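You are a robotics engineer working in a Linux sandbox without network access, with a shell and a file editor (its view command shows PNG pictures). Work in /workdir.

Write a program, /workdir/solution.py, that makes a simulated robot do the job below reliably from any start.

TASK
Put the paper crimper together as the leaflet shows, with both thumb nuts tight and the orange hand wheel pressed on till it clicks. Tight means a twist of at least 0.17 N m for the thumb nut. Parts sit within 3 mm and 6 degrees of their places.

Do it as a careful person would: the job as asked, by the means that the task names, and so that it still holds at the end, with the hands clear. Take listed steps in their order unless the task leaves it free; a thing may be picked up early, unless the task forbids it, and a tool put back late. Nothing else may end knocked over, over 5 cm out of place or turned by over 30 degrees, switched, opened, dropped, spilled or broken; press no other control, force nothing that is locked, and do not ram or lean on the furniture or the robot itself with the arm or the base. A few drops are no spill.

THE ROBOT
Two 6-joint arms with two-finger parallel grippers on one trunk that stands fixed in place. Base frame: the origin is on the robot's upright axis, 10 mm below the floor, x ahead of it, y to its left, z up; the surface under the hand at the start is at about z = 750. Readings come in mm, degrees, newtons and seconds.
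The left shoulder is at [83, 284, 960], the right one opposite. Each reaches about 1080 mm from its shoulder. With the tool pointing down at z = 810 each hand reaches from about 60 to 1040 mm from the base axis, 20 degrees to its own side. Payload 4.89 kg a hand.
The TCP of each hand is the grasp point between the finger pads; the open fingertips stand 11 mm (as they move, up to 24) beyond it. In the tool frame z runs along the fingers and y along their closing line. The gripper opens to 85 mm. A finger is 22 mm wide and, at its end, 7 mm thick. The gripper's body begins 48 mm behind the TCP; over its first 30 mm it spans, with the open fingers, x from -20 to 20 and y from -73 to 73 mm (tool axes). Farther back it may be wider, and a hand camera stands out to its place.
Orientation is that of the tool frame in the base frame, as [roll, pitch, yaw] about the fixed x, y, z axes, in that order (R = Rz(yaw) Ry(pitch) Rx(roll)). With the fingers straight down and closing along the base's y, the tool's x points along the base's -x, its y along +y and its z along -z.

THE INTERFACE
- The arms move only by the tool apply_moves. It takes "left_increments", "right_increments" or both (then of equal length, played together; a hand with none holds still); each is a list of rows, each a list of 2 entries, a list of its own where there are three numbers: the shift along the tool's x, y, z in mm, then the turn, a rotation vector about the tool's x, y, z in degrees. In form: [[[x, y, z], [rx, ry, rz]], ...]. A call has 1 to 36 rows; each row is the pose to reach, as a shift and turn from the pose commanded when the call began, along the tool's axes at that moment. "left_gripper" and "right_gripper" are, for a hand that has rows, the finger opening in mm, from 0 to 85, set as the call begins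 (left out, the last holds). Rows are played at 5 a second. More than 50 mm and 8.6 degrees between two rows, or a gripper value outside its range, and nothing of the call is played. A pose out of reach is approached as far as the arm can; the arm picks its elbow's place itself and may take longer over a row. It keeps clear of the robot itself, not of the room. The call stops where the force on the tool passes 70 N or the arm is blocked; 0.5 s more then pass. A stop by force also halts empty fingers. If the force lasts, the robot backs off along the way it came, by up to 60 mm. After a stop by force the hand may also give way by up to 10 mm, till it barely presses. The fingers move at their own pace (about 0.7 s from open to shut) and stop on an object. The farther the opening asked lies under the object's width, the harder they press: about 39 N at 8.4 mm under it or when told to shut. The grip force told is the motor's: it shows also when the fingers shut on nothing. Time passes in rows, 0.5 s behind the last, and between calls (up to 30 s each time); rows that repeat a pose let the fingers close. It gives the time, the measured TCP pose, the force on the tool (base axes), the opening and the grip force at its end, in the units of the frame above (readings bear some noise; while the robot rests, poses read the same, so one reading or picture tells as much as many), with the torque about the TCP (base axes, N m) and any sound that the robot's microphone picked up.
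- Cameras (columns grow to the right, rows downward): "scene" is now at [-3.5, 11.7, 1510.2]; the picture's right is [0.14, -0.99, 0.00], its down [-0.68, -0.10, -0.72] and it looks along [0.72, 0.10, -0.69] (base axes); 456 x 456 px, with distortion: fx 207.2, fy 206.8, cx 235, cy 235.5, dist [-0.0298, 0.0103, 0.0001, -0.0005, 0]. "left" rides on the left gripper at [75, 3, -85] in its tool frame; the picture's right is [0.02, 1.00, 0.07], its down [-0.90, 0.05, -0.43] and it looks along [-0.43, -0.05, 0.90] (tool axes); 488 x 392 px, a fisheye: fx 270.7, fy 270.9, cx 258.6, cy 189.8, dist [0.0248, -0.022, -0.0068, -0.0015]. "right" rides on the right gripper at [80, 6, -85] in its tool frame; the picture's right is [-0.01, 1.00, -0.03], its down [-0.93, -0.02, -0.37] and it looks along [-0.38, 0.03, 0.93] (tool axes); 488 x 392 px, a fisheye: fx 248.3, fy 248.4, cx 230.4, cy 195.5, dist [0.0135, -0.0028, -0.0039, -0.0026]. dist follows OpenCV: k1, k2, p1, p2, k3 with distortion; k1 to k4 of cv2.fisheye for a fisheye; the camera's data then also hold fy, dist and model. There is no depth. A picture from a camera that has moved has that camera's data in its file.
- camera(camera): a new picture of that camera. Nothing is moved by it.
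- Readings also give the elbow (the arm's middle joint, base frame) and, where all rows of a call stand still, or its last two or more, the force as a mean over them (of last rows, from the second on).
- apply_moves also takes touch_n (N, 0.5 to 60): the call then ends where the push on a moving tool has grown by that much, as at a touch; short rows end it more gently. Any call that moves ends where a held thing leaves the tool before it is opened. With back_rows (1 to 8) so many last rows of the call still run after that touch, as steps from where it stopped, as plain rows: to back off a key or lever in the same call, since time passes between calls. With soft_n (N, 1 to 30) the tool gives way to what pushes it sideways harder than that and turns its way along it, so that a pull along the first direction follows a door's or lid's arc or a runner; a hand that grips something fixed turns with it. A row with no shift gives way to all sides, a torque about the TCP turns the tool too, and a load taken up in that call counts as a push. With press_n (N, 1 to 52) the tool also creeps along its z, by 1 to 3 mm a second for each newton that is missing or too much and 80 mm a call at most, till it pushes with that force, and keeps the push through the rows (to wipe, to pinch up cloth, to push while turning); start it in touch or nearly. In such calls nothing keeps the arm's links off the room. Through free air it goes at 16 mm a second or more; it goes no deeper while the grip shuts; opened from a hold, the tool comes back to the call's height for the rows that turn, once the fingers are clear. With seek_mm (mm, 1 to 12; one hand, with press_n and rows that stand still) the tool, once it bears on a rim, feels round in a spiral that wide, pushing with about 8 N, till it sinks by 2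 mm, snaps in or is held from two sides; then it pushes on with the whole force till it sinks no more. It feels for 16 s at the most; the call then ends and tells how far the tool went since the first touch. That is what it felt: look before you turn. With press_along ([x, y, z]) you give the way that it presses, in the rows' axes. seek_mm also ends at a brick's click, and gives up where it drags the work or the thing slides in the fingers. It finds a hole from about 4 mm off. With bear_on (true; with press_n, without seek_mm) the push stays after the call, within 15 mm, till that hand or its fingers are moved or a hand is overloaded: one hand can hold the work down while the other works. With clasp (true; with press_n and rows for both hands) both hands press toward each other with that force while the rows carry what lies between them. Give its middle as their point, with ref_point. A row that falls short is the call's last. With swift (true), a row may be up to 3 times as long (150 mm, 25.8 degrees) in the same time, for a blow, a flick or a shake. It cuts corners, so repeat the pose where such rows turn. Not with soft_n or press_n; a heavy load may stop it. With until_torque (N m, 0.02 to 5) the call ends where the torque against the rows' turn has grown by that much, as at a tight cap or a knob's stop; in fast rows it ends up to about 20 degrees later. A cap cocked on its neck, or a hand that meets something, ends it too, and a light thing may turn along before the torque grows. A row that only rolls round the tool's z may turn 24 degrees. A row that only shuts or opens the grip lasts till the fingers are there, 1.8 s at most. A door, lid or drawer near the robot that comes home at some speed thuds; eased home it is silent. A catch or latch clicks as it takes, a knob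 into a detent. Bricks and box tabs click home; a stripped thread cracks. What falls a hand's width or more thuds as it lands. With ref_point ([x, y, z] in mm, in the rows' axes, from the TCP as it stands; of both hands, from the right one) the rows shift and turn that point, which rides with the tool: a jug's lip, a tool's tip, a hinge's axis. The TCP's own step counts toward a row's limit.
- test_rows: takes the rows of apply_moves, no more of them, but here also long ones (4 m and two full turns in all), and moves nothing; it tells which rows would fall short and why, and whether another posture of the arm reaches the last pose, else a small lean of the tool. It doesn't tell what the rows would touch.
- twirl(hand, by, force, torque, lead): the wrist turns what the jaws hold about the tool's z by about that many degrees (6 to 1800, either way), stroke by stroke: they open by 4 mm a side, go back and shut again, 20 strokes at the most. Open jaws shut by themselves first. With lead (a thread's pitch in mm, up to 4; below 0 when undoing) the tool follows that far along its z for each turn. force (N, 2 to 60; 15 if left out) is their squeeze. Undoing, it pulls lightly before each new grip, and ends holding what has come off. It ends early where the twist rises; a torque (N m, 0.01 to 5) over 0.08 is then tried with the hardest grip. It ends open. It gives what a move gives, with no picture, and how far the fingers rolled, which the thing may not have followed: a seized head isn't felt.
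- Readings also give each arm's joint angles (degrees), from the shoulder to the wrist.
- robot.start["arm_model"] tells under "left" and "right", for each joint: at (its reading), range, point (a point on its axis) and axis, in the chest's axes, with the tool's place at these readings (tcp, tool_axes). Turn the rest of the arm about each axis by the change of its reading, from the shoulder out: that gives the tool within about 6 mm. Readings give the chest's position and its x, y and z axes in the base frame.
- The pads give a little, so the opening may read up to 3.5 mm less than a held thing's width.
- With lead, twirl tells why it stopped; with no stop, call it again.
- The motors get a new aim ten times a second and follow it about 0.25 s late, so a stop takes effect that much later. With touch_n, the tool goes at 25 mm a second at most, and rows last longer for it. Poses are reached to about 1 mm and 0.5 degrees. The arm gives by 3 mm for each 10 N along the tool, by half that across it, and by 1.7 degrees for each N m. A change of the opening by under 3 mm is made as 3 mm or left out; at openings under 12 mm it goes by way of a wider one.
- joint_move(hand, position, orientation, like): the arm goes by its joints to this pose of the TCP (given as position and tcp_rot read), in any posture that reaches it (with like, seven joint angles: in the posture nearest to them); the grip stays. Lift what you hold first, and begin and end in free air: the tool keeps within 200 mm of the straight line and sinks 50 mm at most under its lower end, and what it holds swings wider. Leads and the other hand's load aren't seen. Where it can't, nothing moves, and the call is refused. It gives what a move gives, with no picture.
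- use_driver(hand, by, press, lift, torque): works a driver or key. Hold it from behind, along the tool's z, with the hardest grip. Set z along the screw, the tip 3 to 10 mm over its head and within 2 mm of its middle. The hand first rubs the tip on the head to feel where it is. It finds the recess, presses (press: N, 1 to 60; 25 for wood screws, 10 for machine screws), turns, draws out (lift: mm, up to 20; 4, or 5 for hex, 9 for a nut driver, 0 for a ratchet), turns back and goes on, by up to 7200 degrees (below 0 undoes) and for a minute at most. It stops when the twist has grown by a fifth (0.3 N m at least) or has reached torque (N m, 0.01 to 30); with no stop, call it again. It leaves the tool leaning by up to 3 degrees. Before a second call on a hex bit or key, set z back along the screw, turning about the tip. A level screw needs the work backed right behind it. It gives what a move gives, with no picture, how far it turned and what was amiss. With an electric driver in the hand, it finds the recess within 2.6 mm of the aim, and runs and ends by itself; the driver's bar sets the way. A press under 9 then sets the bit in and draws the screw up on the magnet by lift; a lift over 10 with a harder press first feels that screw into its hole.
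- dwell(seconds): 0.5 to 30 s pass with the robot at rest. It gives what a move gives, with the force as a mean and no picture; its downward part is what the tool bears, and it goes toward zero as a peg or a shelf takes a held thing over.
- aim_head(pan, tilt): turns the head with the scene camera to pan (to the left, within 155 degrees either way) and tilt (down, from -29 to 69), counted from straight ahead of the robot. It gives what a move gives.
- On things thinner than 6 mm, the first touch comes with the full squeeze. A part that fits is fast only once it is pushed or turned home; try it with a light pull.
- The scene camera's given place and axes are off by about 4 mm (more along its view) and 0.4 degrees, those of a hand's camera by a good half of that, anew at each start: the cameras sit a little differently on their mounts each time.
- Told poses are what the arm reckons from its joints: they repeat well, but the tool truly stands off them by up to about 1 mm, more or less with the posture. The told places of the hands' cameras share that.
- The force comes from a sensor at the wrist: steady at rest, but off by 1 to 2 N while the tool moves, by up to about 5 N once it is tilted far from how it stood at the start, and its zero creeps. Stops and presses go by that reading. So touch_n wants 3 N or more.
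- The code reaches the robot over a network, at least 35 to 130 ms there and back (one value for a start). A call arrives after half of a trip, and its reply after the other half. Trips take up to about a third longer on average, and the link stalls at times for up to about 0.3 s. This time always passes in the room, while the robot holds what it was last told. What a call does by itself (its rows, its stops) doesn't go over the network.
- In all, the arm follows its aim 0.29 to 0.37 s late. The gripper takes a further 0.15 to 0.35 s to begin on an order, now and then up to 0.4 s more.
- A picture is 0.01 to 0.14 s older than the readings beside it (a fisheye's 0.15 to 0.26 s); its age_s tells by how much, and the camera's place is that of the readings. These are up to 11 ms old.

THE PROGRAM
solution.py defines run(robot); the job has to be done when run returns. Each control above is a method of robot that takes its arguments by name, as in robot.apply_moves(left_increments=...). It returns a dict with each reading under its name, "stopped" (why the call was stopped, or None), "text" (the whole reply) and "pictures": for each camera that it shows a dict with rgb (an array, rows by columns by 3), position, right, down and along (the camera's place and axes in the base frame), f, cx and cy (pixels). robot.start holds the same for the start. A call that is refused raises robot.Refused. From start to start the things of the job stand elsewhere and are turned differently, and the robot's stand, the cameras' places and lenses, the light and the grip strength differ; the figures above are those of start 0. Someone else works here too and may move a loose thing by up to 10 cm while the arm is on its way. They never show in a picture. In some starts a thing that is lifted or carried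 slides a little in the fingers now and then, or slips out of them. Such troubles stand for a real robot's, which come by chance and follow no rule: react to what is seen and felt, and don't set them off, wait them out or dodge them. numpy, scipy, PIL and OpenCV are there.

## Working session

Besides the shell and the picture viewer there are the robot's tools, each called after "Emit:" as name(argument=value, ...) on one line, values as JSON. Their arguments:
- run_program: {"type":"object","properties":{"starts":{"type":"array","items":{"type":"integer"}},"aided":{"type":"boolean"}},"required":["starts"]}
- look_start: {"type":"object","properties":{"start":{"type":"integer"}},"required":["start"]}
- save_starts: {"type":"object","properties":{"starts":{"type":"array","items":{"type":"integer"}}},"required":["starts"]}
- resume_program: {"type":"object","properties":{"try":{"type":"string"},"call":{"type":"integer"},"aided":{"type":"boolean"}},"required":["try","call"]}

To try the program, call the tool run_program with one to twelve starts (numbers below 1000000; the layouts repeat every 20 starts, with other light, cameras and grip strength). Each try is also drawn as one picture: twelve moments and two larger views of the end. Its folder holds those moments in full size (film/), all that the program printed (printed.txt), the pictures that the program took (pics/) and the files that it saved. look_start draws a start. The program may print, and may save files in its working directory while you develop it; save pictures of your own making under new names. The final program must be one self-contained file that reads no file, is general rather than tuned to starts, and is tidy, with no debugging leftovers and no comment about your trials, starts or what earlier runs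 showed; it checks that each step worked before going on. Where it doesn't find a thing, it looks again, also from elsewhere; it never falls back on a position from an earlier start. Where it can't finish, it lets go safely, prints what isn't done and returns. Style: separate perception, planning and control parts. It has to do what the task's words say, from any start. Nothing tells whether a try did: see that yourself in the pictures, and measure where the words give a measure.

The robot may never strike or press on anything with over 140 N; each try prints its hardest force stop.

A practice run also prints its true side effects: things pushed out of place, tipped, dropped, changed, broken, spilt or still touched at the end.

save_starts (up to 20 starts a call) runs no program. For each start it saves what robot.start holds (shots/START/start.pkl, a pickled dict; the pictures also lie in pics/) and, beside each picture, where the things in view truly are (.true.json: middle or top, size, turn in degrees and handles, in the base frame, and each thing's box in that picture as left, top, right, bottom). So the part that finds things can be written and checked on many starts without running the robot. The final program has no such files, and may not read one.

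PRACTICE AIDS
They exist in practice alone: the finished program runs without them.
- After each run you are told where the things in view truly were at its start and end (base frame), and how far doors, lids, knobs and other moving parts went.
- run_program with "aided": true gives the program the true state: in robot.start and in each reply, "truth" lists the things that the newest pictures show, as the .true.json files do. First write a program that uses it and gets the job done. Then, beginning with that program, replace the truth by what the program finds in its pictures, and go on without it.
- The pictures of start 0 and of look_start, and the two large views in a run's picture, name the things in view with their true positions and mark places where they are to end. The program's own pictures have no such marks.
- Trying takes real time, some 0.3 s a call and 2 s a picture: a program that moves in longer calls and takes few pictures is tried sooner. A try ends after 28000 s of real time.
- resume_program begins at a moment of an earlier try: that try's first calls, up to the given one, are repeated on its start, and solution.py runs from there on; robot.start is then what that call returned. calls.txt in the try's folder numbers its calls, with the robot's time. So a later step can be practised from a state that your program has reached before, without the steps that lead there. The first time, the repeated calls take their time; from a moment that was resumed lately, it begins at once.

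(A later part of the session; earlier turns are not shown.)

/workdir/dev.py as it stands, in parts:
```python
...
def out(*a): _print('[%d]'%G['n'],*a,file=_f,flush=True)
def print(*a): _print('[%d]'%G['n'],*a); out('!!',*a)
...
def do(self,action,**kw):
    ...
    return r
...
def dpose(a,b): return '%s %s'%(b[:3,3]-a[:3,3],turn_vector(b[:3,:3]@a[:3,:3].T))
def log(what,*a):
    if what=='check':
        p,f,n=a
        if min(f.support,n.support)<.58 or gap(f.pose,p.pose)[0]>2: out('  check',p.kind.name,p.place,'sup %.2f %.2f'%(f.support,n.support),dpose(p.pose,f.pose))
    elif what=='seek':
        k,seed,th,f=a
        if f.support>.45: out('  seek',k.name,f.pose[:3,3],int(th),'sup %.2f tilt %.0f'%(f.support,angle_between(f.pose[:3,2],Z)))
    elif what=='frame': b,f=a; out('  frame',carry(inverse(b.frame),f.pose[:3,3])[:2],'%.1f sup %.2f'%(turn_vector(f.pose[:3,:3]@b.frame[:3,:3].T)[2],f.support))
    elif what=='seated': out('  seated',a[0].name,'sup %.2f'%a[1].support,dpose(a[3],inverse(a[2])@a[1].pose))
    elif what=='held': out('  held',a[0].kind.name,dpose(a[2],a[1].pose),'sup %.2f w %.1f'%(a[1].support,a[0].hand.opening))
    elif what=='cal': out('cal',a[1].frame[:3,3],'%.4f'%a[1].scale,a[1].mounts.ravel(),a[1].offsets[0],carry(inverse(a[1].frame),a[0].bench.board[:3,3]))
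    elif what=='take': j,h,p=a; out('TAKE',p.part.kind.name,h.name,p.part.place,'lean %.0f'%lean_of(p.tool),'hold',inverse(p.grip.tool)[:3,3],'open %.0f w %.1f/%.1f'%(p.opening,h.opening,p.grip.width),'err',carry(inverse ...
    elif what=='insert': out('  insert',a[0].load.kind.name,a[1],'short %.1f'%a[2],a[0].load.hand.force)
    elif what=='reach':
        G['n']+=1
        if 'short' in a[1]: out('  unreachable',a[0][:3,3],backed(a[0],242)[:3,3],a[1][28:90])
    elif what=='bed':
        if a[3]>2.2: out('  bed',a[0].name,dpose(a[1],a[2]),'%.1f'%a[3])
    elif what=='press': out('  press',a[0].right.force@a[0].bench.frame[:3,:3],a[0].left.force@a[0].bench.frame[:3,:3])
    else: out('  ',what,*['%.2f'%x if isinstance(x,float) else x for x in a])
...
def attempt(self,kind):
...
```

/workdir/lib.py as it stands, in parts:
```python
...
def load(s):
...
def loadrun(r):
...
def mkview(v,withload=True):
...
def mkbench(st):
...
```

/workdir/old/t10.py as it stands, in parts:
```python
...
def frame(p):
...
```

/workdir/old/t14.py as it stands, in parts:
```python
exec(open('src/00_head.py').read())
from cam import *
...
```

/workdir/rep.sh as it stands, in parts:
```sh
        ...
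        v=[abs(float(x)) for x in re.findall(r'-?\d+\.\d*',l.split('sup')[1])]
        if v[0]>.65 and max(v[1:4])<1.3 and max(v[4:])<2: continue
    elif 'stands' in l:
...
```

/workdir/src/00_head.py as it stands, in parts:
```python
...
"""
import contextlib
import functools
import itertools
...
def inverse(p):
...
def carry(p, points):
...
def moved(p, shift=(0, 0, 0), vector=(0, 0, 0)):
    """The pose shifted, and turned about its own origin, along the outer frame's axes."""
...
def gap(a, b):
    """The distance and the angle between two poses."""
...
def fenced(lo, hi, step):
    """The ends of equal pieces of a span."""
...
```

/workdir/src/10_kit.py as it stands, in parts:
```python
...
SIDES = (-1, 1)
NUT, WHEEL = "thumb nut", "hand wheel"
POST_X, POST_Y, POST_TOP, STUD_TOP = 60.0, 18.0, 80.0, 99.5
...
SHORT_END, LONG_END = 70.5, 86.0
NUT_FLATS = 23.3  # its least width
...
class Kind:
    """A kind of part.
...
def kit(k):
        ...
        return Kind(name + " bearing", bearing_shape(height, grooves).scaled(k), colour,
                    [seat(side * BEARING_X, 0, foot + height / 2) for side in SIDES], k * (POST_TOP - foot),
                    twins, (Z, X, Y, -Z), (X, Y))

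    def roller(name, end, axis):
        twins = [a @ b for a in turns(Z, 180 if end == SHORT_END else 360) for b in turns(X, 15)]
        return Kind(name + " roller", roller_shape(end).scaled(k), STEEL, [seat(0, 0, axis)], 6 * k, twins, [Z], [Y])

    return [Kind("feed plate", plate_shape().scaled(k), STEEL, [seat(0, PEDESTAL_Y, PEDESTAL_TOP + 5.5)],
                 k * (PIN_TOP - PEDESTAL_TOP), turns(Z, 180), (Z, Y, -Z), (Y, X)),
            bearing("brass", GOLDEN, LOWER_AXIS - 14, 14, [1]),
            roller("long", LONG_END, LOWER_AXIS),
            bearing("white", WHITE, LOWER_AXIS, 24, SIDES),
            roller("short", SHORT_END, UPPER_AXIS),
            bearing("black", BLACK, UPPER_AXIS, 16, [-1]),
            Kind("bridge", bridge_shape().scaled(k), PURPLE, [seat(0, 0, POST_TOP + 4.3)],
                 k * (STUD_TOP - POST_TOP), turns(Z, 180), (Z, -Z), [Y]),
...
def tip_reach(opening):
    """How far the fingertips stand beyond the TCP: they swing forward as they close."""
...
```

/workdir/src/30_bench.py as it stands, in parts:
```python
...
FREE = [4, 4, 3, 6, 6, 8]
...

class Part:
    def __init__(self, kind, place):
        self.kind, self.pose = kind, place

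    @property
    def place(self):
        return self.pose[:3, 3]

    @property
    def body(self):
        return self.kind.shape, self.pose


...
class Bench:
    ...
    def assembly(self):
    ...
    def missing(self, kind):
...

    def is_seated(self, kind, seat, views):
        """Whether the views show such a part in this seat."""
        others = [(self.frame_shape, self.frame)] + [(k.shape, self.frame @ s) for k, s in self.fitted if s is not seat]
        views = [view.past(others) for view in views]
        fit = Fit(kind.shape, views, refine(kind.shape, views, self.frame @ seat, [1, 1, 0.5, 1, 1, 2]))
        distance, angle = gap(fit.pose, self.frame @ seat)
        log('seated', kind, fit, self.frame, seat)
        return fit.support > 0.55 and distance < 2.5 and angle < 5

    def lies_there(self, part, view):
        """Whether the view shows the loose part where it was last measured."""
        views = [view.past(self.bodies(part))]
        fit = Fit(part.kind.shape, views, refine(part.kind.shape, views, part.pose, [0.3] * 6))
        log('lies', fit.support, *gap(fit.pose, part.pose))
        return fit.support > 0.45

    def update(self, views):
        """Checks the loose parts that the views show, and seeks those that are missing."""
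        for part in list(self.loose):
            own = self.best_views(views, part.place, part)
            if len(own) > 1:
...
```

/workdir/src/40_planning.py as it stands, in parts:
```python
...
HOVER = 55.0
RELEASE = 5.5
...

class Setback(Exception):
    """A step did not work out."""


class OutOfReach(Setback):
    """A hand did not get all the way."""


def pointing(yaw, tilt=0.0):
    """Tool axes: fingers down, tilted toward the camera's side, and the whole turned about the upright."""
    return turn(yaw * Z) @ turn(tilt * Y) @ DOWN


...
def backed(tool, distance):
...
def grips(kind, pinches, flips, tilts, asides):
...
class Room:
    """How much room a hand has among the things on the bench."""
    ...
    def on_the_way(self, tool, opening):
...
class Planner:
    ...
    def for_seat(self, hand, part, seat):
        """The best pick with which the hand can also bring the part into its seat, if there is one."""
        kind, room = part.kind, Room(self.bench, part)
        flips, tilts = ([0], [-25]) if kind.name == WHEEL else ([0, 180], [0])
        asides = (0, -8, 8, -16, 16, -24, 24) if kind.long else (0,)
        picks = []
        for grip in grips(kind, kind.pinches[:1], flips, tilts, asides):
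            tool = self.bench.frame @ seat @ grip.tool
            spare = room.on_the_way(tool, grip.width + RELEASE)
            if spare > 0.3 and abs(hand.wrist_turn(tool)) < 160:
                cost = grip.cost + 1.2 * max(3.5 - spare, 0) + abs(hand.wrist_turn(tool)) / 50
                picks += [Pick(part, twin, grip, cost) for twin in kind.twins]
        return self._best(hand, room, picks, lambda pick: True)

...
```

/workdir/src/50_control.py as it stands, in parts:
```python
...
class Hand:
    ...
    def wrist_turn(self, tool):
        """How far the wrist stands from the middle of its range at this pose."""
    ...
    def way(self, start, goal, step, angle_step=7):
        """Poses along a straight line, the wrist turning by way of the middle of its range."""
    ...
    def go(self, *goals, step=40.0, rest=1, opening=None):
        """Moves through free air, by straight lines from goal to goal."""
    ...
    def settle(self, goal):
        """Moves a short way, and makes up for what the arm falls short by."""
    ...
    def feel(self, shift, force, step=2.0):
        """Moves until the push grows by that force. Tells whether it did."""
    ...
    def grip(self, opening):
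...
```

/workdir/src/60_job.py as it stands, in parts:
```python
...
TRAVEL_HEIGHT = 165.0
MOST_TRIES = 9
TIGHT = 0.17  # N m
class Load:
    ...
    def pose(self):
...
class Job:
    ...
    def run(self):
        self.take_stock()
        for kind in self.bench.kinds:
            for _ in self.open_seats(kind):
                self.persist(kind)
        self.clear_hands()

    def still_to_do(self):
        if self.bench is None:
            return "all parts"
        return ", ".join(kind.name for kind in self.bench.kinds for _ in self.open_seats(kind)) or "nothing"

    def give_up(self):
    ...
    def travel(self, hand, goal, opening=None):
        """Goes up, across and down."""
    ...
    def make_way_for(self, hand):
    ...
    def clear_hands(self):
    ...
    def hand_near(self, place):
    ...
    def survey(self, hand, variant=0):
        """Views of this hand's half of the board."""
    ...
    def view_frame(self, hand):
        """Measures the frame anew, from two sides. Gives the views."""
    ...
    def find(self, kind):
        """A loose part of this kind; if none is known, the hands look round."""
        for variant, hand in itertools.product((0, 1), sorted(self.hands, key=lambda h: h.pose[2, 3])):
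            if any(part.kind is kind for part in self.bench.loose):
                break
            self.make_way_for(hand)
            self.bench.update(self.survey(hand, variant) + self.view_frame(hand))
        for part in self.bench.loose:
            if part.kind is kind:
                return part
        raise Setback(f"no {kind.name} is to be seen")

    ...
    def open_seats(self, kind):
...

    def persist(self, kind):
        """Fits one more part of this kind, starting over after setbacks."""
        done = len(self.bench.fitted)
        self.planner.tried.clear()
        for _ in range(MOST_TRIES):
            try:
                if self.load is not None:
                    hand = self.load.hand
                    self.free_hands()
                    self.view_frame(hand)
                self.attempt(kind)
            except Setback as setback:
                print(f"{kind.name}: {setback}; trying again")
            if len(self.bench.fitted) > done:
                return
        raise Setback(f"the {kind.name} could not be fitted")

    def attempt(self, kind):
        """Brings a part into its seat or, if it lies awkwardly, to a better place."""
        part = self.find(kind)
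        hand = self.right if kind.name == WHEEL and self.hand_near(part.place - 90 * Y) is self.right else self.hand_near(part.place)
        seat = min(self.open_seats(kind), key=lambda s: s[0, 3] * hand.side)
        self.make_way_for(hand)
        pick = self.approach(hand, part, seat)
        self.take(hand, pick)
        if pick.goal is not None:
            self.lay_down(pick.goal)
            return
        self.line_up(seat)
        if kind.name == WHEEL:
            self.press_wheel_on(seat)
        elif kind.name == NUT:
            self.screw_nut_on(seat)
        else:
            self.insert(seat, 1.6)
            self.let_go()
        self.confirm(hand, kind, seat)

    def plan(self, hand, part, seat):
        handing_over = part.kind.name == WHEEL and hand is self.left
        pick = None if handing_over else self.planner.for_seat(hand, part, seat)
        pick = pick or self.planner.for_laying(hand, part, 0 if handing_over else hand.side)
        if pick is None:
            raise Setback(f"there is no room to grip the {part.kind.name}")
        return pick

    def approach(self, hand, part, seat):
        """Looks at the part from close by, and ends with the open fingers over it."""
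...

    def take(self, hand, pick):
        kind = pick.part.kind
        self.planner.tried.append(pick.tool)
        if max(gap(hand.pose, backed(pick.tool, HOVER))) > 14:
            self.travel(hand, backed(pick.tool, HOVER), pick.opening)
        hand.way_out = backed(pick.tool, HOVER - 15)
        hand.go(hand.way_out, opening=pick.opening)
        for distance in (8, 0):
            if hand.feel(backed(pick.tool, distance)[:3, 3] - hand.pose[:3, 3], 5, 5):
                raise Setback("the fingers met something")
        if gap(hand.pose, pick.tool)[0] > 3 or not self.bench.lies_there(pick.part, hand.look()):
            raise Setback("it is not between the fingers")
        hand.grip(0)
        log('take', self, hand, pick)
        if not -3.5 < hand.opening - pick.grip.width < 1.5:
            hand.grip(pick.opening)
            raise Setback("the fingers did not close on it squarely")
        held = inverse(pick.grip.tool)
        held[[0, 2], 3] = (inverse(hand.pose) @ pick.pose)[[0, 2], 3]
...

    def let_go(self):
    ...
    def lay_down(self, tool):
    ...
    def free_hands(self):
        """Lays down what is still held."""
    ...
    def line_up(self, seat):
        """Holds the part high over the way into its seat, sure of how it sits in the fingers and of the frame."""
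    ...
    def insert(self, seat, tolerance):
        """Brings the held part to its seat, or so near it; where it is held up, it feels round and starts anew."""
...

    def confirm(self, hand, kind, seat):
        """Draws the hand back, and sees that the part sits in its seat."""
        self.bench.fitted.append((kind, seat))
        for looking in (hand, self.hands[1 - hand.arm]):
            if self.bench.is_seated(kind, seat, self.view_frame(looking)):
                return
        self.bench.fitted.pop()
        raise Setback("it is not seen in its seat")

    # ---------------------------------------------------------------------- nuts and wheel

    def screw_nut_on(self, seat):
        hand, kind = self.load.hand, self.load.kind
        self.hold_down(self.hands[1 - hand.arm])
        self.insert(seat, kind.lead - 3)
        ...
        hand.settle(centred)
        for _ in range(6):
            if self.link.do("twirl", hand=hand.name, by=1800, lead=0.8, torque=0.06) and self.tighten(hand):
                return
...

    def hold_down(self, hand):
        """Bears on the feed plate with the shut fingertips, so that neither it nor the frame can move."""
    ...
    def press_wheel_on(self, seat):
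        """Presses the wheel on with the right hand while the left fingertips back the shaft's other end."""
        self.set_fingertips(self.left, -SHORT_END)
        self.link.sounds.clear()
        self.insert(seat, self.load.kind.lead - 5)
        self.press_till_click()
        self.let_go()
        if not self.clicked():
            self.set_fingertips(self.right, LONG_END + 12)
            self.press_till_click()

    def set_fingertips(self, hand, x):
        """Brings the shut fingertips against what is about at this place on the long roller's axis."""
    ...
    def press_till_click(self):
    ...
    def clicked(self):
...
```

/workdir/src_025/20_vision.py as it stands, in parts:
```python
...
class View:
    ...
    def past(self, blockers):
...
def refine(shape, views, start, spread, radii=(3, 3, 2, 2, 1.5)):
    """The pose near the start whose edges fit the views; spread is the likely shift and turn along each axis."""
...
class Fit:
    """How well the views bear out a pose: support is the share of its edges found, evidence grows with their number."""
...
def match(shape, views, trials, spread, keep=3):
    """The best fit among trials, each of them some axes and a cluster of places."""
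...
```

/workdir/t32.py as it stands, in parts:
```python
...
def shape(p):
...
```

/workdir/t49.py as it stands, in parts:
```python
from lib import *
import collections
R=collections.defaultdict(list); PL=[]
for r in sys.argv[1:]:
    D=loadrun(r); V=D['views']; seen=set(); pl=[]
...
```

```bash
cd /workdir && python - <<'E'
p='src/30_bench.py'; s=open(p).read()
a=s.index('    def is_seated'); b=s.index('    def lies_there')
s=s[:a]+'''    def is_seated(self, kind, seat, views):
        """Whether the views show such a part in this seat, with both its ends all the way in."""
        others = [(self.frame_shape, self.frame)] + [(k.shape, self.frame @ s) for k, s in self.fitted if s is not seat]
        views = [view.past(others) for view in views]
        fit = Fit(kind.shape, views, refine(kind.shape, views, self.frame @ seat, [3] * 6))
        distance, angle = gap(fit.pose, self.frame @ seat)
        ends = np.array([kind.shape.lo * X, kind.shape.hi * X])
        short = (carry(seat, ends) - carry(inverse(self.frame) @ fit.pose, ends)) @ kind.way
        log('seated', kind, fit, self.frame, seat, short.max(), len(self.fitted))
        return fit.support > 0.55 and distance < 3 and angle < 5 and short.max() < 2.6

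    def seek_at_seat(self, kind, seat, views):
        """Looks for a part that is caught on its way into this seat. It is then the first loose one."""
        places = self.frame[:3, 3] + (seat[:3, 3] - fenced(0, kind.lead + 4, 1.5)[:, None] * kind.way) @ self.frame[:3, :3].T
        fit = match(kind.shape, [view.past(self.assembly()) for view in views], [((self.frame @ seat)[:3, :3], places)], FREE)
        log('at seat', fit.support, carry(inverse(self.frame @ seat), fit.pose[:3, 3]))
        if fit.support > 0.58:
            self.loose.insert(0, Part(kind, fit.pose, seat))

'''+s[b:]
s=s.replace('''class Part:
    def __init__(self, kind, place):
        self.kind, self.pose = kind, place
''','''class Part:
    """A loose part; if it is caught on its way into a seat, with that seat."""

    def __init__(self, kind, place, seat=None):
        self.kind, self.pose, self.seat = kind, place, seat
''')
open(p,'w').write(s)

p='src/60_job.py'; s=open(p).read()
s=s.replace('''        for kind in self.bench.kinds:
            for _ in self.open_seats(kind):
                self.persist(kind)
        self.clear_hands()

    def still_to_do(self):
        if self.bench is None:
            return "all parts"
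        return ", ".join(kind.name for kind in self.bench.kinds for _ in self.open_seats(kind)) or "nothing"
''','''        tries = collections.Counter()
        while self.to_fit():
            kind = self.to_fit()[0]
            tries[kind] += 1
            if tries[kind] > MOST_TRIES * len(kind.seats):
                raise Setback(f"the {kind.name} could not be fitted")
            try:
                self.attempt(kind)
            except Setback as setback:
                print(f"{kind.name}: {setback}; trying again")
        self.clear_hands()

    def to_fit(self):
        return [kind for kind in self.bench.kinds for _ in self.open_seats(kind)]

    def still_to_do(self):
        return "all parts" if self.bench is None else ", ".join(kind.name for kind in self.to_fit()) or "nothing"
''')
a=s.index('    def persist'); b=s.index('    def plan(')
s=s[:a]+'''    def attempt(self, kind):
        """Brings a part into its seat or, if it lies awkwardly, to a better place."""
        if self.load is not None:
            hand = self.load.hand
            self.free_hands()
            self.view_frame(hand)
        part = self.find(kind)
        hand = self.hand_near(part.place - 90 * Y * (kind.name == WHEEL))
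        seat = min(self.open_seats(kind), key=lambda s: s[0, 3] * hand.side) if part.seat is None else part.seat
        self.make_way_for(hand)
        if part.seat is None or kind.name not in (NUT, WHEEL):
            pick = self.approach(hand, part, seat)
            self.take(hand, pick)
            if pick.goal is not None:
                self.lay_down(pick.goal)
                return
            self.line_up(seat)
        else:
            self.bench.loose.remove(part)
        if kind.name == WHEEL:
            self.press_wheel_on(seat)
        elif kind.name == NUT:
            self.screw_nut_on(hand, part, seat)
        else:
            self.insert(seat, 1.6)
            self.let_go()
        self.confirm(hand, kind, seat)

'''+s[b:]
s=s.replace('''        """A loose part of this kind; if none is known, the hands look round."""
        for variant, hand in itertools.product((0, 1), sorted(self.hands, key=lambda h: h.pose[2, 3])):
            if any(part.kind is kind for part in self.bench.loose):
                break
            self.make_way_for(hand)
            self.bench.update(self.survey(hand, variant) + self.view_frame(hand))
''','''        """A loose part of this kind; if one of them is missing, the hands look round first."""
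        for variant, hand in itertools.product((0, 1), sorted(self.hands, key=lambda h: h.pose[2, 3])):
            if not self.bench.missing(kind):
                break
            views = self.view_frame(hand)
            for seat in self.open_seats(kind):
                self.bench.seek_at_seat(kind, seat, views)
            if self.bench.missing(kind):
                self.bench.update(views + self.survey(hand, variant))
''')
a=s.index('    def confirm'); b=s.index('    # ---------------------------------------------------------------------- nuts and wheel')
s=s[:a]+'''    def confirm(self, hand, kind, seat):
        """Draws the hand back, and sees that the part sits in its seat, and the unfastened feed plate still in its own."""
        self.planner.tried.clear()
        self.bench.fitted.append((kind, seat))
        doubts = [entry for entry in self.bench.fitted if entry[1] is seat or entry[0].name == PLATE]
        for looking in (hand, self.hands[1 - hand.arm]):
            views = self.view_frame(looking)
            doubts = [entry for entry in doubts if not self.bench.is_seated(*entry, views)]
            if not doubts:
                return
        self.bench.fitted = [entry for entry in self.bench.fitted if not any(entry is doubt for doubt in doubts)]
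        raise Setback(f"the {doubts[0][0].name} is not seen in its seat")

'''+s[b:]
a=s.index('    def screw_nut_on'); b=s.index('        for _ in range(6):\n            if self.link.do("twirl"')
s=s[:a]+'''    def screw_nut_on(self, hand, nut, seat):
        """Sets the nut on its stud, unless it is there already, runs it down and tightens it."""
        self.hold_down(self.hands[1 - hand.arm])
        if self.load is None:
            stud = moved(self.bench.frame @ seat, (nut.place - carry(self.bench.frame, seat[:3, 3])) * Z)
            centred = stud @ pose((tip_reach(NUT_FLATS) - 3) * Z, pointing(90))
            self.reach_down(hand, centred, NUT_FLATS + 14)
        else:
            self.insert(seat, nut.kind.lead - 3)
            centred = hand.pose @ pose(self.load.held[:3, 3] * (1, 1, 0))
            self.let_go()
        hand.settle(centred)
'''+s[b:]
s=s.replace('''    def take(self, hand, pick):
        kind = pick.part.kind
        self.planner.tried.append(pick.tool)
        if max(gap(hand.pose, backed(pick.tool, HOVER))) > 14:
            self.travel(hand, backed(pick.tool, HOVER), pick.opening)
        hand.way_out = backed(pick.tool, HOVER - 15)
        hand.go(hand.way_out, opening=pick.opening)
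        for distance in (8, 0):
            if hand.feel(backed(pick.tool, distance)[:3, 3] - hand.pose[:3, 3], 5, 5):
                raise Setback("the fingers met something")
''','''    def reach_down(self, hand, tool, opening):
        """Brings the open fingers round a part, feeling their way."""
        if max(gap(hand.pose, backed(tool, HOVER))) > 14:
            self.travel(hand, backed(tool, HOVER), opening)
        hand.way_out = backed(tool, HOVER - 15)
        hand.go(hand.way_out, opening=opening)
        for distance in (8, 0):
            if hand.feel(backed(tool, distance)[:3, 3] - hand.pose[:3, 3], 5, 5):
                raise Setback("the fingers met something")

    def take(self, hand, pick):
        kind = pick.part.kind
        self.planner.tried.append(pick.tool)
        self.reach_down(hand, pick.tool, pick.opening)
''')
s=s.replace('''        self.link.sounds.clear()
        self.insert(seat, self.load.kind.lead - 5)
        self.press_till_click()
        self.let_go()
        if not self.clicked():
            self.set_fingertips(self.right, LONG_END + 12)
            self.press_till_click()
''','''        if self.load is not None:
            self.link.sounds.clear()
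            self.insert(seat, self.load.kind.lead - 5)
            self.press_till_click()
            self.let_go()
        if not self.clicked():
            self.set_fingertips(self.right, LONG_END + 12)
            self.press_till_click()
        if not self.clicked():
            raise Setback("it has not clicked")
''')
open(p,'w').write(s)
p='src/00_head.py'; s=open(p).read()
s=s.replace("import contextlib\n","import collections\nimport contextlib\n"); open(p,'w').write(s)
p='src/10_kit.py'; s=open(p).read()
s=s.replace('NUT, WHEEL = "thumb nut", "hand wheel"','PLATE, NUT, WHEEL = "feed plate", "thumb nut", "hand wheel"').replace('Kind("feed plate",','Kind(PLATE,'); open(p,'w').write(s)
p='src/40_planning.py'; s=open(p).read()
s=s.replace("grips(kind, kind.pinches[:1], flips","grips(kind, kind.pinches, flips")
s=s.replace("cost = grip.cost + 1.2 * max(3.5 - spare, 0) + abs(hand.wrist_turn(tool)) / 50","cost = grip.cost + 1.2 * max(3.5 - spare, 0) + abs(hand.wrist_turn(tool)) / 50 + grip.width / 3")
open(p,'w').write(s)
p='dev.py'; s=open(p).read()
s=s.replace("""elif what=='seated': out('  seated',a[0].name,'sup %.2f'%a[1].support,dpose(a[3],inverse(a[2])@a[1].pose))""","""elif what=='seated':
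        if a[0].name!=PLATE or a[5]==1 or a[1].support<.7 or a[4]>1.5: out('  seated',a[0].name,'sup %.2f'%a[1].support,dpose(a[3],inverse(a[2])@a[1].pose),'%.1f'%a[4])""")
open(p,'w').write(s)
E
grep -n "def seek_at_seat" -A8 src/30_bench.py | head -12; cat > t50.py <<'E'
from lib import *
D=loadrun('026_start9')
for n,st in D['states'].items():
    B=mkbench(st); kind=[k for k in B.kinds if sum(f is k for f,_ in B.fitted)<len(k.seats)][0]
    seat=[s for s in kind.seats if not any(s is t for _,t in B.fitted)][0]
    views=[mkview(v) for v in D['views'] if v['n']<=n][-2:]
    if not B.fitted: continue
    def log(w,*a): print(n,kind.name,w,a)
    B.seek_at_seat(kind,seat,views)
    if 'bearing' in kind.name:
        room=Room(B); print([ (g.width,round(room.on_the_way(B.frame@seat@g.tool,g.width+RELEASE),1)) for g in grips(kind,kind.pinches[1:],[0],[0],[0])])
E
python t50.py
```

```text
190:    def seek_at_seat(self, kind, seat, views):
191-        """Looks for a part that is caught on its way into this seat. It is then the first loose one."""
192-        places = self.frame[:3, 3] + (seat[:3, 3] - fenced(0, kind.lead + 4, 1.5)[:, None] * kind.way) @ self.frame[:3, :3].T
193-        fit = match(kind.shape, [view.past(self.assembly()) for view in views], [((self.frame @ seat)[:3, :3], places)], FREE)
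194-        log('at seat', fit.support, carry(inverse(self.frame @ seat), fit.pose[:3, 3]))
195-        if fit.support > 0.58:
196-            self.loose.insert(0, Part(kind, fit.pose, seat))
197-
198-    def lies_there(self, part, view):
[(29.308427904629667, np.float64(-10.0)), (29.308427904629667, np.float64(-10.0)), (29.308427904629667, np.float64(-8.4)), (29.308427904629667, np.float64(-6.9)), (29.308427904629667, np.float64(-5.4)), (29.308427904629667, np.float64(-3.9))]
[(29.308427904629667, np.float64(-10.0)), (29.308427904629667, np.float64(-10.0)), (29.308427904629667, np.float64(-8.4)), (29.308427904629667, np.float64(-6.9)), (29.308427904629667, np.float64(-5.4)), (29.308427904629667, np.float64(-3.9))]
[(29.308427904629667, np.float64(-3.0)), (29.308427904629667, np.float64(-3.0)), (29.308427904629667, np.float64(-3.0)), (29.308427904629667, np.float64(-3.0)), (29.308427904629667, np.float64(-3.0)), (29.308427904629667, np.float64(-3.0))]
[(29.308427904629667, np.float64(-3.0)), (29.308427904629667, np.float64(-3.0)), (29.308427904629667, np.float64(-3.0)), (29.308427904629667, np.float64(-3.0)), (29.308427904629667, np.float64(-3.0)), (29.308427904629667, np.float64(-3.0))]
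[(29.308427904629667, np.float64(-3.0)), (29.308427904629667, np.float64(-3.0)), (29.308427904629667, np.float64(-3.0)), (29.308427904629667, np.float64(-3.0)), (29.308427904629667, np.float64(-3.0)), (29.308427904629667, np.float64(-3.0))]
[(29.308427904629667, np.float64(-3.0)), (29.308427904629667, np.float64(-3.0)), (29.308427904629667, np.float64(-3.0)), (29.308427904629667, np.float64(-3.0)), (29.308427904629667, np.float64(-3.0)), (29.308427904629667, np.float64(-3.0))]
[(29.308427904629667, np.float64(-3.0)), (29.308427904629667, np.float64(-3.0)), (29.308427904629667, np.float64(-3.0)), (29.308427904629667, np.float64(-3.0)), (29.308427904629667, np.float64(-3.0)), (29.308427904629667, np.float64(-3.0))]
```

```bash
cd /workdir && cat > t50.py <<'E'
from lib import *
import lib,collections
R=collections.defaultdict(lambda:([],[]))
for r in ('026_start9','025_start2','025_start5','026_start8'):
  D=loadrun(r); seen=set()
  for n,st in D['states'].items():
    B=mkbench(st)
    if not B.fitted or len(B.fitted) in seen: continue
    seen.add(len(B.fitted))
    kind=[k for k in B.kinds if sum(f is k for f,_ in B.fitted)<len(k.seats)][0]
    views=[mkview(v) for v in D['views'] if v['n']<=n][-2:]
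    for seat in [s for s in kind.seats if not any(s is t for _,t in B.fitted)]:
        lib.log=lambda w,*a: R[kind.name][0].append(a[0])
        B.seek_at_seat(kind,seat,views)
    kind,seat=B.fitted.pop(); lib.log=lambda w,*a: R[kind.name][1].append(a[0]); B.seek_at_seat(kind,seat,views)
for k,(a,b) in R.items(): print(k,'empty',np.sort(a)[-5:],'there',np.sort(b)[:4])
E
python t50.py
```

```text
brass bearing empty [0.4  0.43 0.44 0.47 0.5 ] there [0.77 0.8  0.81 0.83]
feed plate empty [] there [0.8  0.83 0.84 0.85]
long roller empty [0.26 0.33 0.34 0.36] there [0.69 0.69 0.73 0.74]
white bearing empty [0.46 0.47 0.47 0.48 0.51] there [0.76 0.76 0.76 0.77]
short roller empty [0.41 0.43 0.45 0.51] there [0.68 0.7  0.72 0.74]
black bearing empty [0.48 0.49 0.49 0.5  0.5 ] there [0.71 0.74 0.77 0.77]
bridge empty [0.3  0.34 0.35] there [0.71 0.72 0.75]
thumb nut empty [0.23 0.25 0.25 0.26 0.32] there [0.8  0.82 0.82 0.85]
hand wheel empty [0.3  0.38 0.44] there []
```

```bash
cd /workdir && python - <<'E'
p='src/30_bench.py'; s=open(p).read()
s=s.replace('''        places = self.frame[:3, 3] + (seat[:3, 3] - fenced(0, kind.lead + 4, 1.5)[:, None] * kind.way) @ self.frame[:3, :3].T
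''','''        if not self.missing(kind) or any(part.seat is seat for part in self.loose):
            return
        places = carry(self.frame, seat[:3, 3] - fenced(0, kind.lead + 4, 1.5)[:, None] * kind.way)
''').replace("if fit.support > 0.58:\n            self.loose.insert","if fit.support > 0.62:\n            self.loose.insert")
open(p,'w').write(s)
p='src/40_planning.py'; s=open(p).read()
s=s.replace('''class Setback(Exception):
    """A step did not work out."""

''','''class Setback(Exception):
    """A step did not work out."""

    weight = 1


class NotFound(Setback):
    """A whole search was in vain."""

    weight = 5

''')
open(p,'w').write(s)
p='src/60_job.py'; s=open(p).read()
s=s.replace('''            tries[kind] += 1
            if tries[kind] > MOST_TRIES * len(kind.seats):
                raise Setback(f"the {kind.name} could not be fitted")
            try:
                self.attempt(kind)
            except Setback as setback:
                print(f"{kind.name}: {setback}; trying again")
''','''            if tries[kind] >= MOST_TRIES:
                raise Setback(f"the {kind.name} could not be fitted")
            try:
                self.attempt(kind)
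                tries[kind] += 1
            except Setback as setback:
                print(f"{kind.name}: {setback}")
                tries[kind] += setback.weight
''').replace("MOST_TRIES = 9","MOST_TRIES = 15").replace('raise Setback(f"no {kind.name} is to be seen")','raise NotFound("none is to be seen")')
open(p,'w').write(s)
E
sed -i "s/if v\[0\]>.65 and max(v\[1:4\])<1.3 and max(v\[4:\])<2: continue/if v[0]>.65 and max(v[1:4])<1.7 and max(v[4:7])<3 and v[7]<1.8: continue/" rep.sh
python mk.py
```

```text
(no output)
```

Emit:
run_program(starts=[8,10,11,14,16,19], aided=true)

```text
start 8: the program ran to its end; ended at 1356 s after 618 calls; force stops 0; side effects: none; picture: runs/031_start8/film.png
truly, at the start (base frame, mm): brass bearing middle [512.0, 290.0, 751.0], turned -50.0 degrees; brass bearing middle [454.0, 42.0, 751.0], turned -136.0 degrees; white bearing middle [669.0, 4.0, 756.0], turned -78.0 degrees; white bearing middle [700.0, 148.0, 756.0], turned 3.0 degrees; black bearing middle [438.0, -95.0, 752.0], turned -129.0 degrees; black bearing middle [383.0, 276.0, 747.0], turned -98.0 degrees; long roller middle [592.0, 217.0, 759.0], turned 3.0 degrees; short roller middle [659.0, 227.0, 759.0], turned 3.0 degrees; crimper bridge middle [675.0, -243.0, 755.0], turned -109.0 degrees; feed plate middle [581.0, -196.0, 756.0], turned 96.0 degrees; hand wheel middle [597.0, -310.0, 754.0], turned 65.0 degrees; thumb nut middle [467.0, -232.0, 751.0], turned -133.0 degrees; thumb nut middle [511.0, -214.0, 751.0], turned -135.0 degrees; leaflet middle [852.0, -87.0, 865.0], turned -85.0 degrees; crimper frame middle [585.0, 1.0, 792.0], turned -87.0 degrees; blue project board middle [560.0, 0.0, 746.0], turned -87.0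 degrees
truly, at the end (base frame, mm): brass bearing middle [596.0, 59.0, 776.0], turned -87.0 degrees; white bearing middle [596.0, 59.0, 794.0], turned -87.0 degrees; white bearing middle [602.0, -57.0, 794.0], turned 93.0 degrees; black bearing middle [601.0, -56.0, 813.0], turned -87.0 degrees; long roller middle [599.0, -7.0, 782.0], turned 3.0 degrees; crimper bridge middle [599.0, 3.0, 826.0], turned -88.0 degrees; feed plate middle [553.0, 0.0, 794.0], turned 93.0 degrees; hand wheel middle [603.0, -81.0, 782.0], turned 3.0 degrees; thumb nut middle [584.0, -57.0, 836.0], turned -106.0 degrees; thumb nut middle [613.0, 60.0, 836.0], turned 164.0 degrees; crimper frame middle [585.0, 1.0, 792.0], turned -87.0 degrees; blue project board middle [560.0, 0.0, 746.0], turned -87.0 degrees
[121] brass bearing: it is not between the fingers
[127] brass bearing: it is not where it was
[378] black bearing: it does not go into its seat
[510] thumb nut: the left hand fell short by 8 mm and 1 degrees
[567] thumb nut: the left hand fell short by 9 mm and 1 degrees

start 10: the program ran to its end; ended at 1354 s after 558 calls; force stops 0; side effects: none; picture: runs/031_start10/film.png
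truly, at the start (base frame, mm): brass bearing middle [547.0, 215.0, 756.0], turned 145.0 degrees; brass bearing middle [676.0, 101.0, 756.0], turned 134.0 degrees; white bearing middle [737.0, -133.0, 761.0], turned 157.0 degrees; white bearing middle [560.0, -46.0, 761.0], turned -35.0 degrees; black bearing middle [520.0, -119.0, 757.0], turned -134.0 degrees; black bearing middle [475.0, -30.0, 757.0], turned -140.0 degrees; long roller middle [641.0, 191.0, 765.0], turned 4.0 degrees; short roller middle [708.0, 203.0, 765.0], turned -176.0 degrees; crimper bridge middle [742.0, -237.0, 760.0], turned -82.0 degrees; feed plate middle [643.0, -208.0, 761.0], turned -89.0 degrees; hand wheel middle [722.0, 59.0, 759.0], turned -43.0 degrees; thumb nut middle [510.0, 49.0, 756.0], turned 60.0 degrees; thumb nut middle [564.0, -178.0, 756.0], turned -56.0 degrees; crimper frame middle [640.0, -25.0, 797.0], turned -86.0 degrees; blue project board middle [615.0, -27.0, 752.0], turned -86.0 degrees; leaflet middle [901.0, -21.0, 870.0], turned -87.0 degrees
truly, at the end (base frame, mm): brass bearing middle [642.0, 38.0, 781.0], turned 95.0 degrees; white bearing middle [652.0, -77.0, 799.0], turned 95.0 degrees; white bearing middle [642.0, 38.0, 799.0], turned -85.0 degrees; black bearing middle [652.0, -76.0, 819.0], turned -85.0 degrees; long roller middle [647.0, -28.0, 787.0], turned 5.0 degrees; crimper bridge middle [646.0, -19.0, 831.0], turned 95.0 degrees; feed plate middle [601.0, -23.0, 799.0], turned -85.0 degrees; hand wheel middle [654.0, -101.0, 787.0], turned 5.0 degrees; thumb nut middle [659.0, 40.0, 841.0], turned -81.0 degrees; thumb nut middle [634.0, -78.0, 841.0], turned -6.0 degrees; crimper frame middle [633.0, -20.0, 797.0], turned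 -85.0 degrees; blue project board middle [616.0, -26.0, 752.0], turned -86.0 degrees
[431] thumb nut: the right hand fell short by 9 mm and 1 degrees
[496] thumb nut: the left hand fell short by 10 mm and 1 degrees

start 11: the program ran to its end; ended at 1458 s after 657 calls; force stops 0; side effects: none; picture: runs/031_start11/film.png
truly, at the start (base frame, mm): brass bearing middle [455.0, 272.0, 765.0], turned -109.0 degrees; brass bearing middle [360.0, -70.0, 765.0], turned -119.0 degrees; white bearing middle [351.0, 43.0, 770.0], turned -137.0 degrees; white bearing middle [438.0, 189.0, 770.0], turned -156.0 degrees; black bearing middle [346.0, 151.0, 766.0], turned 167.0 degrees; black bearing middle [314.0, 251.0, 760.0], turned 88.0 degrees; long roller middle [524.0, 234.0, 773.0], turned -2.0 degrees; short roller middle [594.0, 240.0, 769.0], turned -142.0 degrees; crimper bridge middle [569.0, -227.0, 769.0], turned 39.0 degrees; feed plate middle [483.0, -170.0, 770.0], turned -95.0 degrees; hand wheel middle [427.0, -283.0, 768.0], turned 141.0 degrees; thumb nut middle [394.0, 115.0, 765.0], turned -44.0 degrees; thumb nut middle [401.0, 72.0, 765.0], turned -146.0 degrees; leaflet middle [784.0, 14.0, 879.0], turned -90.0 degrees; crimper frame middle [500.0, 16.0, 807.0], turned -92.0 degrees; blue project board middle [474.0, 17.0, 760.0], turned -92.0 degrees
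truly, at the end (base frame, mm): brass bearing middle [516.0, 75.0, 790.0], turned -92.0 degrees; white bearing middle [512.0, -43.0, 809.0], turned -92.0 degrees; white bearing middle [516.0, 75.0, 809.0], turned -92.0 degrees; black bearing middle [512.0, -42.0, 829.0], turned 88.0 degrees; long roller middle [514.0, 8.0, 797.0], turned -2.0 degrees; crimper bridge middle [514.0, 17.0, 841.0], turned 88.0 degrees; feed plate middle [467.0, 18.0, 808.0], turned -92.0 degrees; hand wheel middle [511.0, -67.0, 797.0], turned -2.0 degrees; thumb nut middle [533.0, 75.0, 852.0], turned -152.0 degrees; thumb nut middle [494.0, -42.0, 852.0], turned 89.0 degrees; crimper frame middle [500.0, 17.0, 807.0], turned -92.0 degrees; blue project board middle [474.0, 17.0, 760.0], turned -92.0 degrees
[493] thumb nut: the right hand fell short by 9 mm and 2 degrees
[615] thumb nut: the right hand fell short by 9 mm and 1 degrees

start 14: the program ran to its end; ended at 763 s after 431 calls; force stops 0; side effects: none; picture: runs/031_start14/film.png
truly, at the start (base frame, mm): brass bearing middle [350.0, 54.0, 754.0], turned -29.0 degrees; brass bearing middle [365.0, -81.0, 754.0], turned 20.0 degrees; white bearing middle [471.0, 320.0, 759.0], turned -30.0 degrees; white bearing middle [389.0, 13.0, 759.0], turned 10.0 degrees; black bearing middle [621.0, 170.0, 755.0], turned -151.0 degrees; black bearing middle [467.0, -83.0, 755.0], turned 95.0 degrees; long roller middle [522.0, 258.0, 759.0], turned 7.0 degrees; short roller middle [609.0, 269.0, 763.0], turned -180.0 degrees; crimper bridge middle [603.0, -193.0, 757.0], turned 36.0 degrees; feed plate middle [515.0, -136.0, 760.0], turned -93.0 degrees; hand wheel middle [457.0, -195.0, 757.0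], turned -49.0 degrees; thumb nut middle [439.0, 87.0, 754.0], turned -36.0 degrees; thumb nut middle [358.0, -140.0, 754.0], turned -96.0 degrees; leaflet middle [810.0, 28.0, 869.0], turned -98.0 degrees; crimper frame middle [525.0, 47.0, 796.0], turned -90.0 degrees; blue project board middle [500.0, 47.0, 750.0], turned -90.0 degrees
truly, at the end (base frame, mm): brass bearing middle [539.0, 106.0, 779.0], turned 90.0 degrees; brass bearing middle [539.0, -11.0, 779.0], turned -90.0 degrees; white bearing middle [538.0, 106.0, 798.0], turned -90.0 degrees; white bearing middle [539.0, -11.0, 798.0], turned -90.0 degrees; black bearing middle [538.0, 106.0, 817.0], turned -90.0 degrees; black bearing middle [539.0, -10.0, 817.0], turned 90.0 degrees; long roller middle [539.0, 41.0, 786.0], turned 0.0 degrees; short roller middle [539.0, 49.0, 809.0], turned -180.0 degrees; crimper bridge middle [629.0, 45.0, 752.0], turned 101.0 degrees; feed plate middle [493.0, 47.0, 797.0], turned -90.0 degrees; hand wheel middle [457.0, -195.0, 757.0], turned -49.0 degrees; thumb nut middle [439.0, 87.0, 754.0], turned -36.0 degrees; thumb nut middle [358.0, -140.0, 754.0], turned -96.0 degrees; crimper frame middle [525.0, 48.0, 796.0], turned -90.0 degrees; blue project board middle [500.0, 47.0, 750.0], turned -90.0 degrees
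[89] brass bearing: it is not between the fingers
[95] brass bearing: it is not where it was
[169] long roller: it has slid in the fingers
[285] short roller: it has slid in the fingers
[409] bridge: the right hand was stopped: stopped in row 11 (right hand): the held thing left the tool; the commanded pose is now the measured one
[411] bridge: the bridge has left the fingers
[430] bridge: there is no room to grip the bridge
[430] bridge: there is no room to grip the bridge
[430] bridge: there is no room to grip the bridge
[430] bridge: there is no room to grip the bridge
[430] bridge: there is no room to grip the bridge
[430] bridge: there is no room to grip the bridge
[430] bridge: there is no room to grip the bridge
[430] bridge: there is no room to grip the bridge
[430] bridge: there is no room to grip the bridge
[430] bridge: there is no room to grip the bridge
[430] bridge: there is no room to grip the bridge
[430] bridge: there is no room to grip the bridge
[430] bridge: there is no room to grip the bridge
[430] Not finished: the bridge could not be fitted. Still to be fitted: bridge, thumb nut, thumb nut, hand wheel.

start 16: the program ran to its end; ended at 1617 s after 763 calls; force stops 0; side effects: crimper nut0 was turned back after it was tightened; picture: runs/031_start16/film.png
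truly, at the start (base frame, mm): brass bearing middle [577.0, 189.0, 750.0], turned -31.0 degrees; brass bearing middle [549.0, 25.0, 750.0], turned -100.0 degrees; white bearing middle [499.0, 114.0, 755.0], turned -64.0 degrees; white bearing middle [590.0, 50.0, 755.0], turned 0.0 degrees; black bearing middle [483.0, -1.0, 751.0], turned 11.0 degrees; black bearing middle [463.0, -46.0, 747.0], turned -60.0 degrees; long roller middle [661.0, 126.0, 758.0], turned 1.0 degrees; short roller middle [736.0, 129.0, 754.0], turned -41.0 degrees; crimper bridge middle [731.0, -304.0, 754.0], turned -87.0 degrees; feed plate middle [650.0, -257.0, 755.0], turned -104.0 degrees; hand wheel middle [524.0, -368.0, 753.0], turned -134.0 degrees; thumb nut middle [510.0, -107.0, 750.0], turned 79.0 degrees; thumb nut middle [492.0, -276.0, 750.0], turned 124.0 degrees; crimper frame middle [648.0, -84.0, 790.0], turned -89.0 degrees; blue project board middle [623.0, -84.0, 746.0], turned -89.0 degrees; leaflet middle [925.0, -96.0, 865.0], turned -92.0 degrees
truly, at the end (base frame, mm): brass bearing middle [664.0, -38.0, 774.0], turned -51.0 degrees; brass bearing middle [735.0, -127.0, 774.0], turned -51.0 degrees; white bearing middle [735.0, -127.0, 792.0], turned -51.0 degrees; white bearing middle [664.0, -38.0, 792.0], turned 129.0 degrees; black bearing middle [664.0, -39.0, 811.0], turned 129.0 degrees; black bearing middle [735.0, -127.0, 811.0], turned -51.0 degrees; long roller middle [705.0, -89.0, 781.0], turned 39.0 degrees; short roller middle [700.0, -83.0, 803.0], turned -141.0 degrees; crimper bridge middle [699.0, -82.0, 823.0], turned 128.0 degrees; feed plate middle [665.0, -110.0, 792.0], turned -50.0 degrees; hand wheel middle [507.0, -183.0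, 753.0], turned 179.0 degrees; thumb nut middle [721.0, -137.0, 833.0], turned 51.0 degrees; thumb nut middle [677.0, -28.0, 833.0], turned -55.0 degrees; crimper frame middle [689.0, -91.0, 790.0], turned -51.0 degrees; blue project board middle [623.0, -84.0, 746.0], turned -89.0 degrees
[410] thumb nut: the left hand fell short by 11 mm and 2 degrees
[761] Not finished: the hand wheel could not be fitted. Still to be fitted: hand wheel.

start 19: the program ran to its end; ended at 1868 s after 860 calls; force stops 1, the hardest at 70 N; side effects: crimper nut0 was turned back after it was tightened; picture: runs/031_start19/film.png
truly, at the start (base frame, mm): brass bearing middle [388.0, 203.0, 756.0], turned -140.0 degrees; brass bearing middle [347.0, 73.0, 756.0], turned 136.0 degrees; white bearing middle [399.0, -149.0, 761.0], turned 94.0 degrees; white bearing middle [394.0, 10.0, 761.0], turned 12.0 degrees; black bearing middle [417.0, 73.0, 757.0], turned 165.0 degrees; black bearing middle [343.0, 282.0, 746.0], turned 147.0 degrees; long roller middle [493.0, 153.0, 765.0], turned 2.0 degrees; short roller middle [557.0, 163.0, 761.0], turned 155.0 degrees; crimper bridge middle [569.0, -253.0, 760.0], turned 103.0 degrees; feed plate middle [482.0, -229.0, 762.0], turned -91.0 degrees; hand wheel middle [482.0, -369.0, 750.0], turned -117.0 degrees; thumb nut middle [374.0, -231.0, 756.0], turned 159.0 degrees; thumb nut middle [412.0, -313.0, 756.0], turned 162.0 degrees; leaflet middle [743.0, -100.0, 872.0], turned -85.0 degrees; crimper frame middle [485.0, -53.0, 796.0], turned -88.0 degrees; blue project board middle [461.0, -54.0, 752.0], turned -88.0 degrees
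truly, at the end (base frame, mm): brass bearing middle [496.0, 1.0, 781.0], turned -68.0 degrees; brass bearing middle [538.0, -102.0, 781.0], turned 112.0 degrees; white bearing middle [538.0, -102.0, 798.0], turned 112.0 degrees; white bearing middle [496.0, 1.0, 798.0], turned 112.0 degrees; black bearing middle [538.0, -102.0, 817.0], turned 112.0 degrees; long roller middle [520.0, -58.0, 787.0], turned 22.0 degrees; short roller middle [517.0, -51.0, 809.0], turned 22.0 degrees; crimper bridge middle [517.0, -50.0, 828.0], turned -69.0 degrees; feed plate middle [437.0, -65.0, 755.0], turned -67.0 degrees; hand wheel middle [482.0, -371.0, 750.0], turned -111.0 degrees; thumb nut middle [522.0, -108.0, 838.0], turned 9.0 degrees; thumb nut middle [512.0, 7.0, 838.0], turned 127.0 degrees; crimper frame middle [505.0, -55.0, 796.0], turned -68.0 degrees; blue project board middle [460.0, -55.0, 752.0], turned -88.0 degrees
[89] brass bearing: it is not between the fingers
[95] brass bearing: it is not where it was
[478] thumb nut: the left hand fell short by 9 mm and 1 degrees
[700] thumb nut: it does not come tight
[713] thumb nut: the feed plate is not under the fingertips
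[726] thumb nut: the feed plate is not under the fingertips
[738] thumb nut: the feed plate is not under the fingertips
[750] thumb nut: the feed plate is not under the fingertips
[762] thumb nut: the feed plate is not under the fingertips
[774] thumb nut: the feed plate is not under the fingertips
[786] thumb nut: the feed plate is not under the fingertips
[798] thumb nut: the feed plate is not under the fingertips
[810] thumb nut: the feed plate is not under the fingertips
[822] thumb nut: the feed plate is not under the fingertips
[834] thumb nut: the feed plate is not under the fingertips
[846] thumb nut: the feed plate is not under the fingertips
[858] thumb nut: the feed plate is not under the fingertips
[858] Not finished: the thumb nut could not be fitted. Still to be fitted: thumb nut, hand wheel.
```

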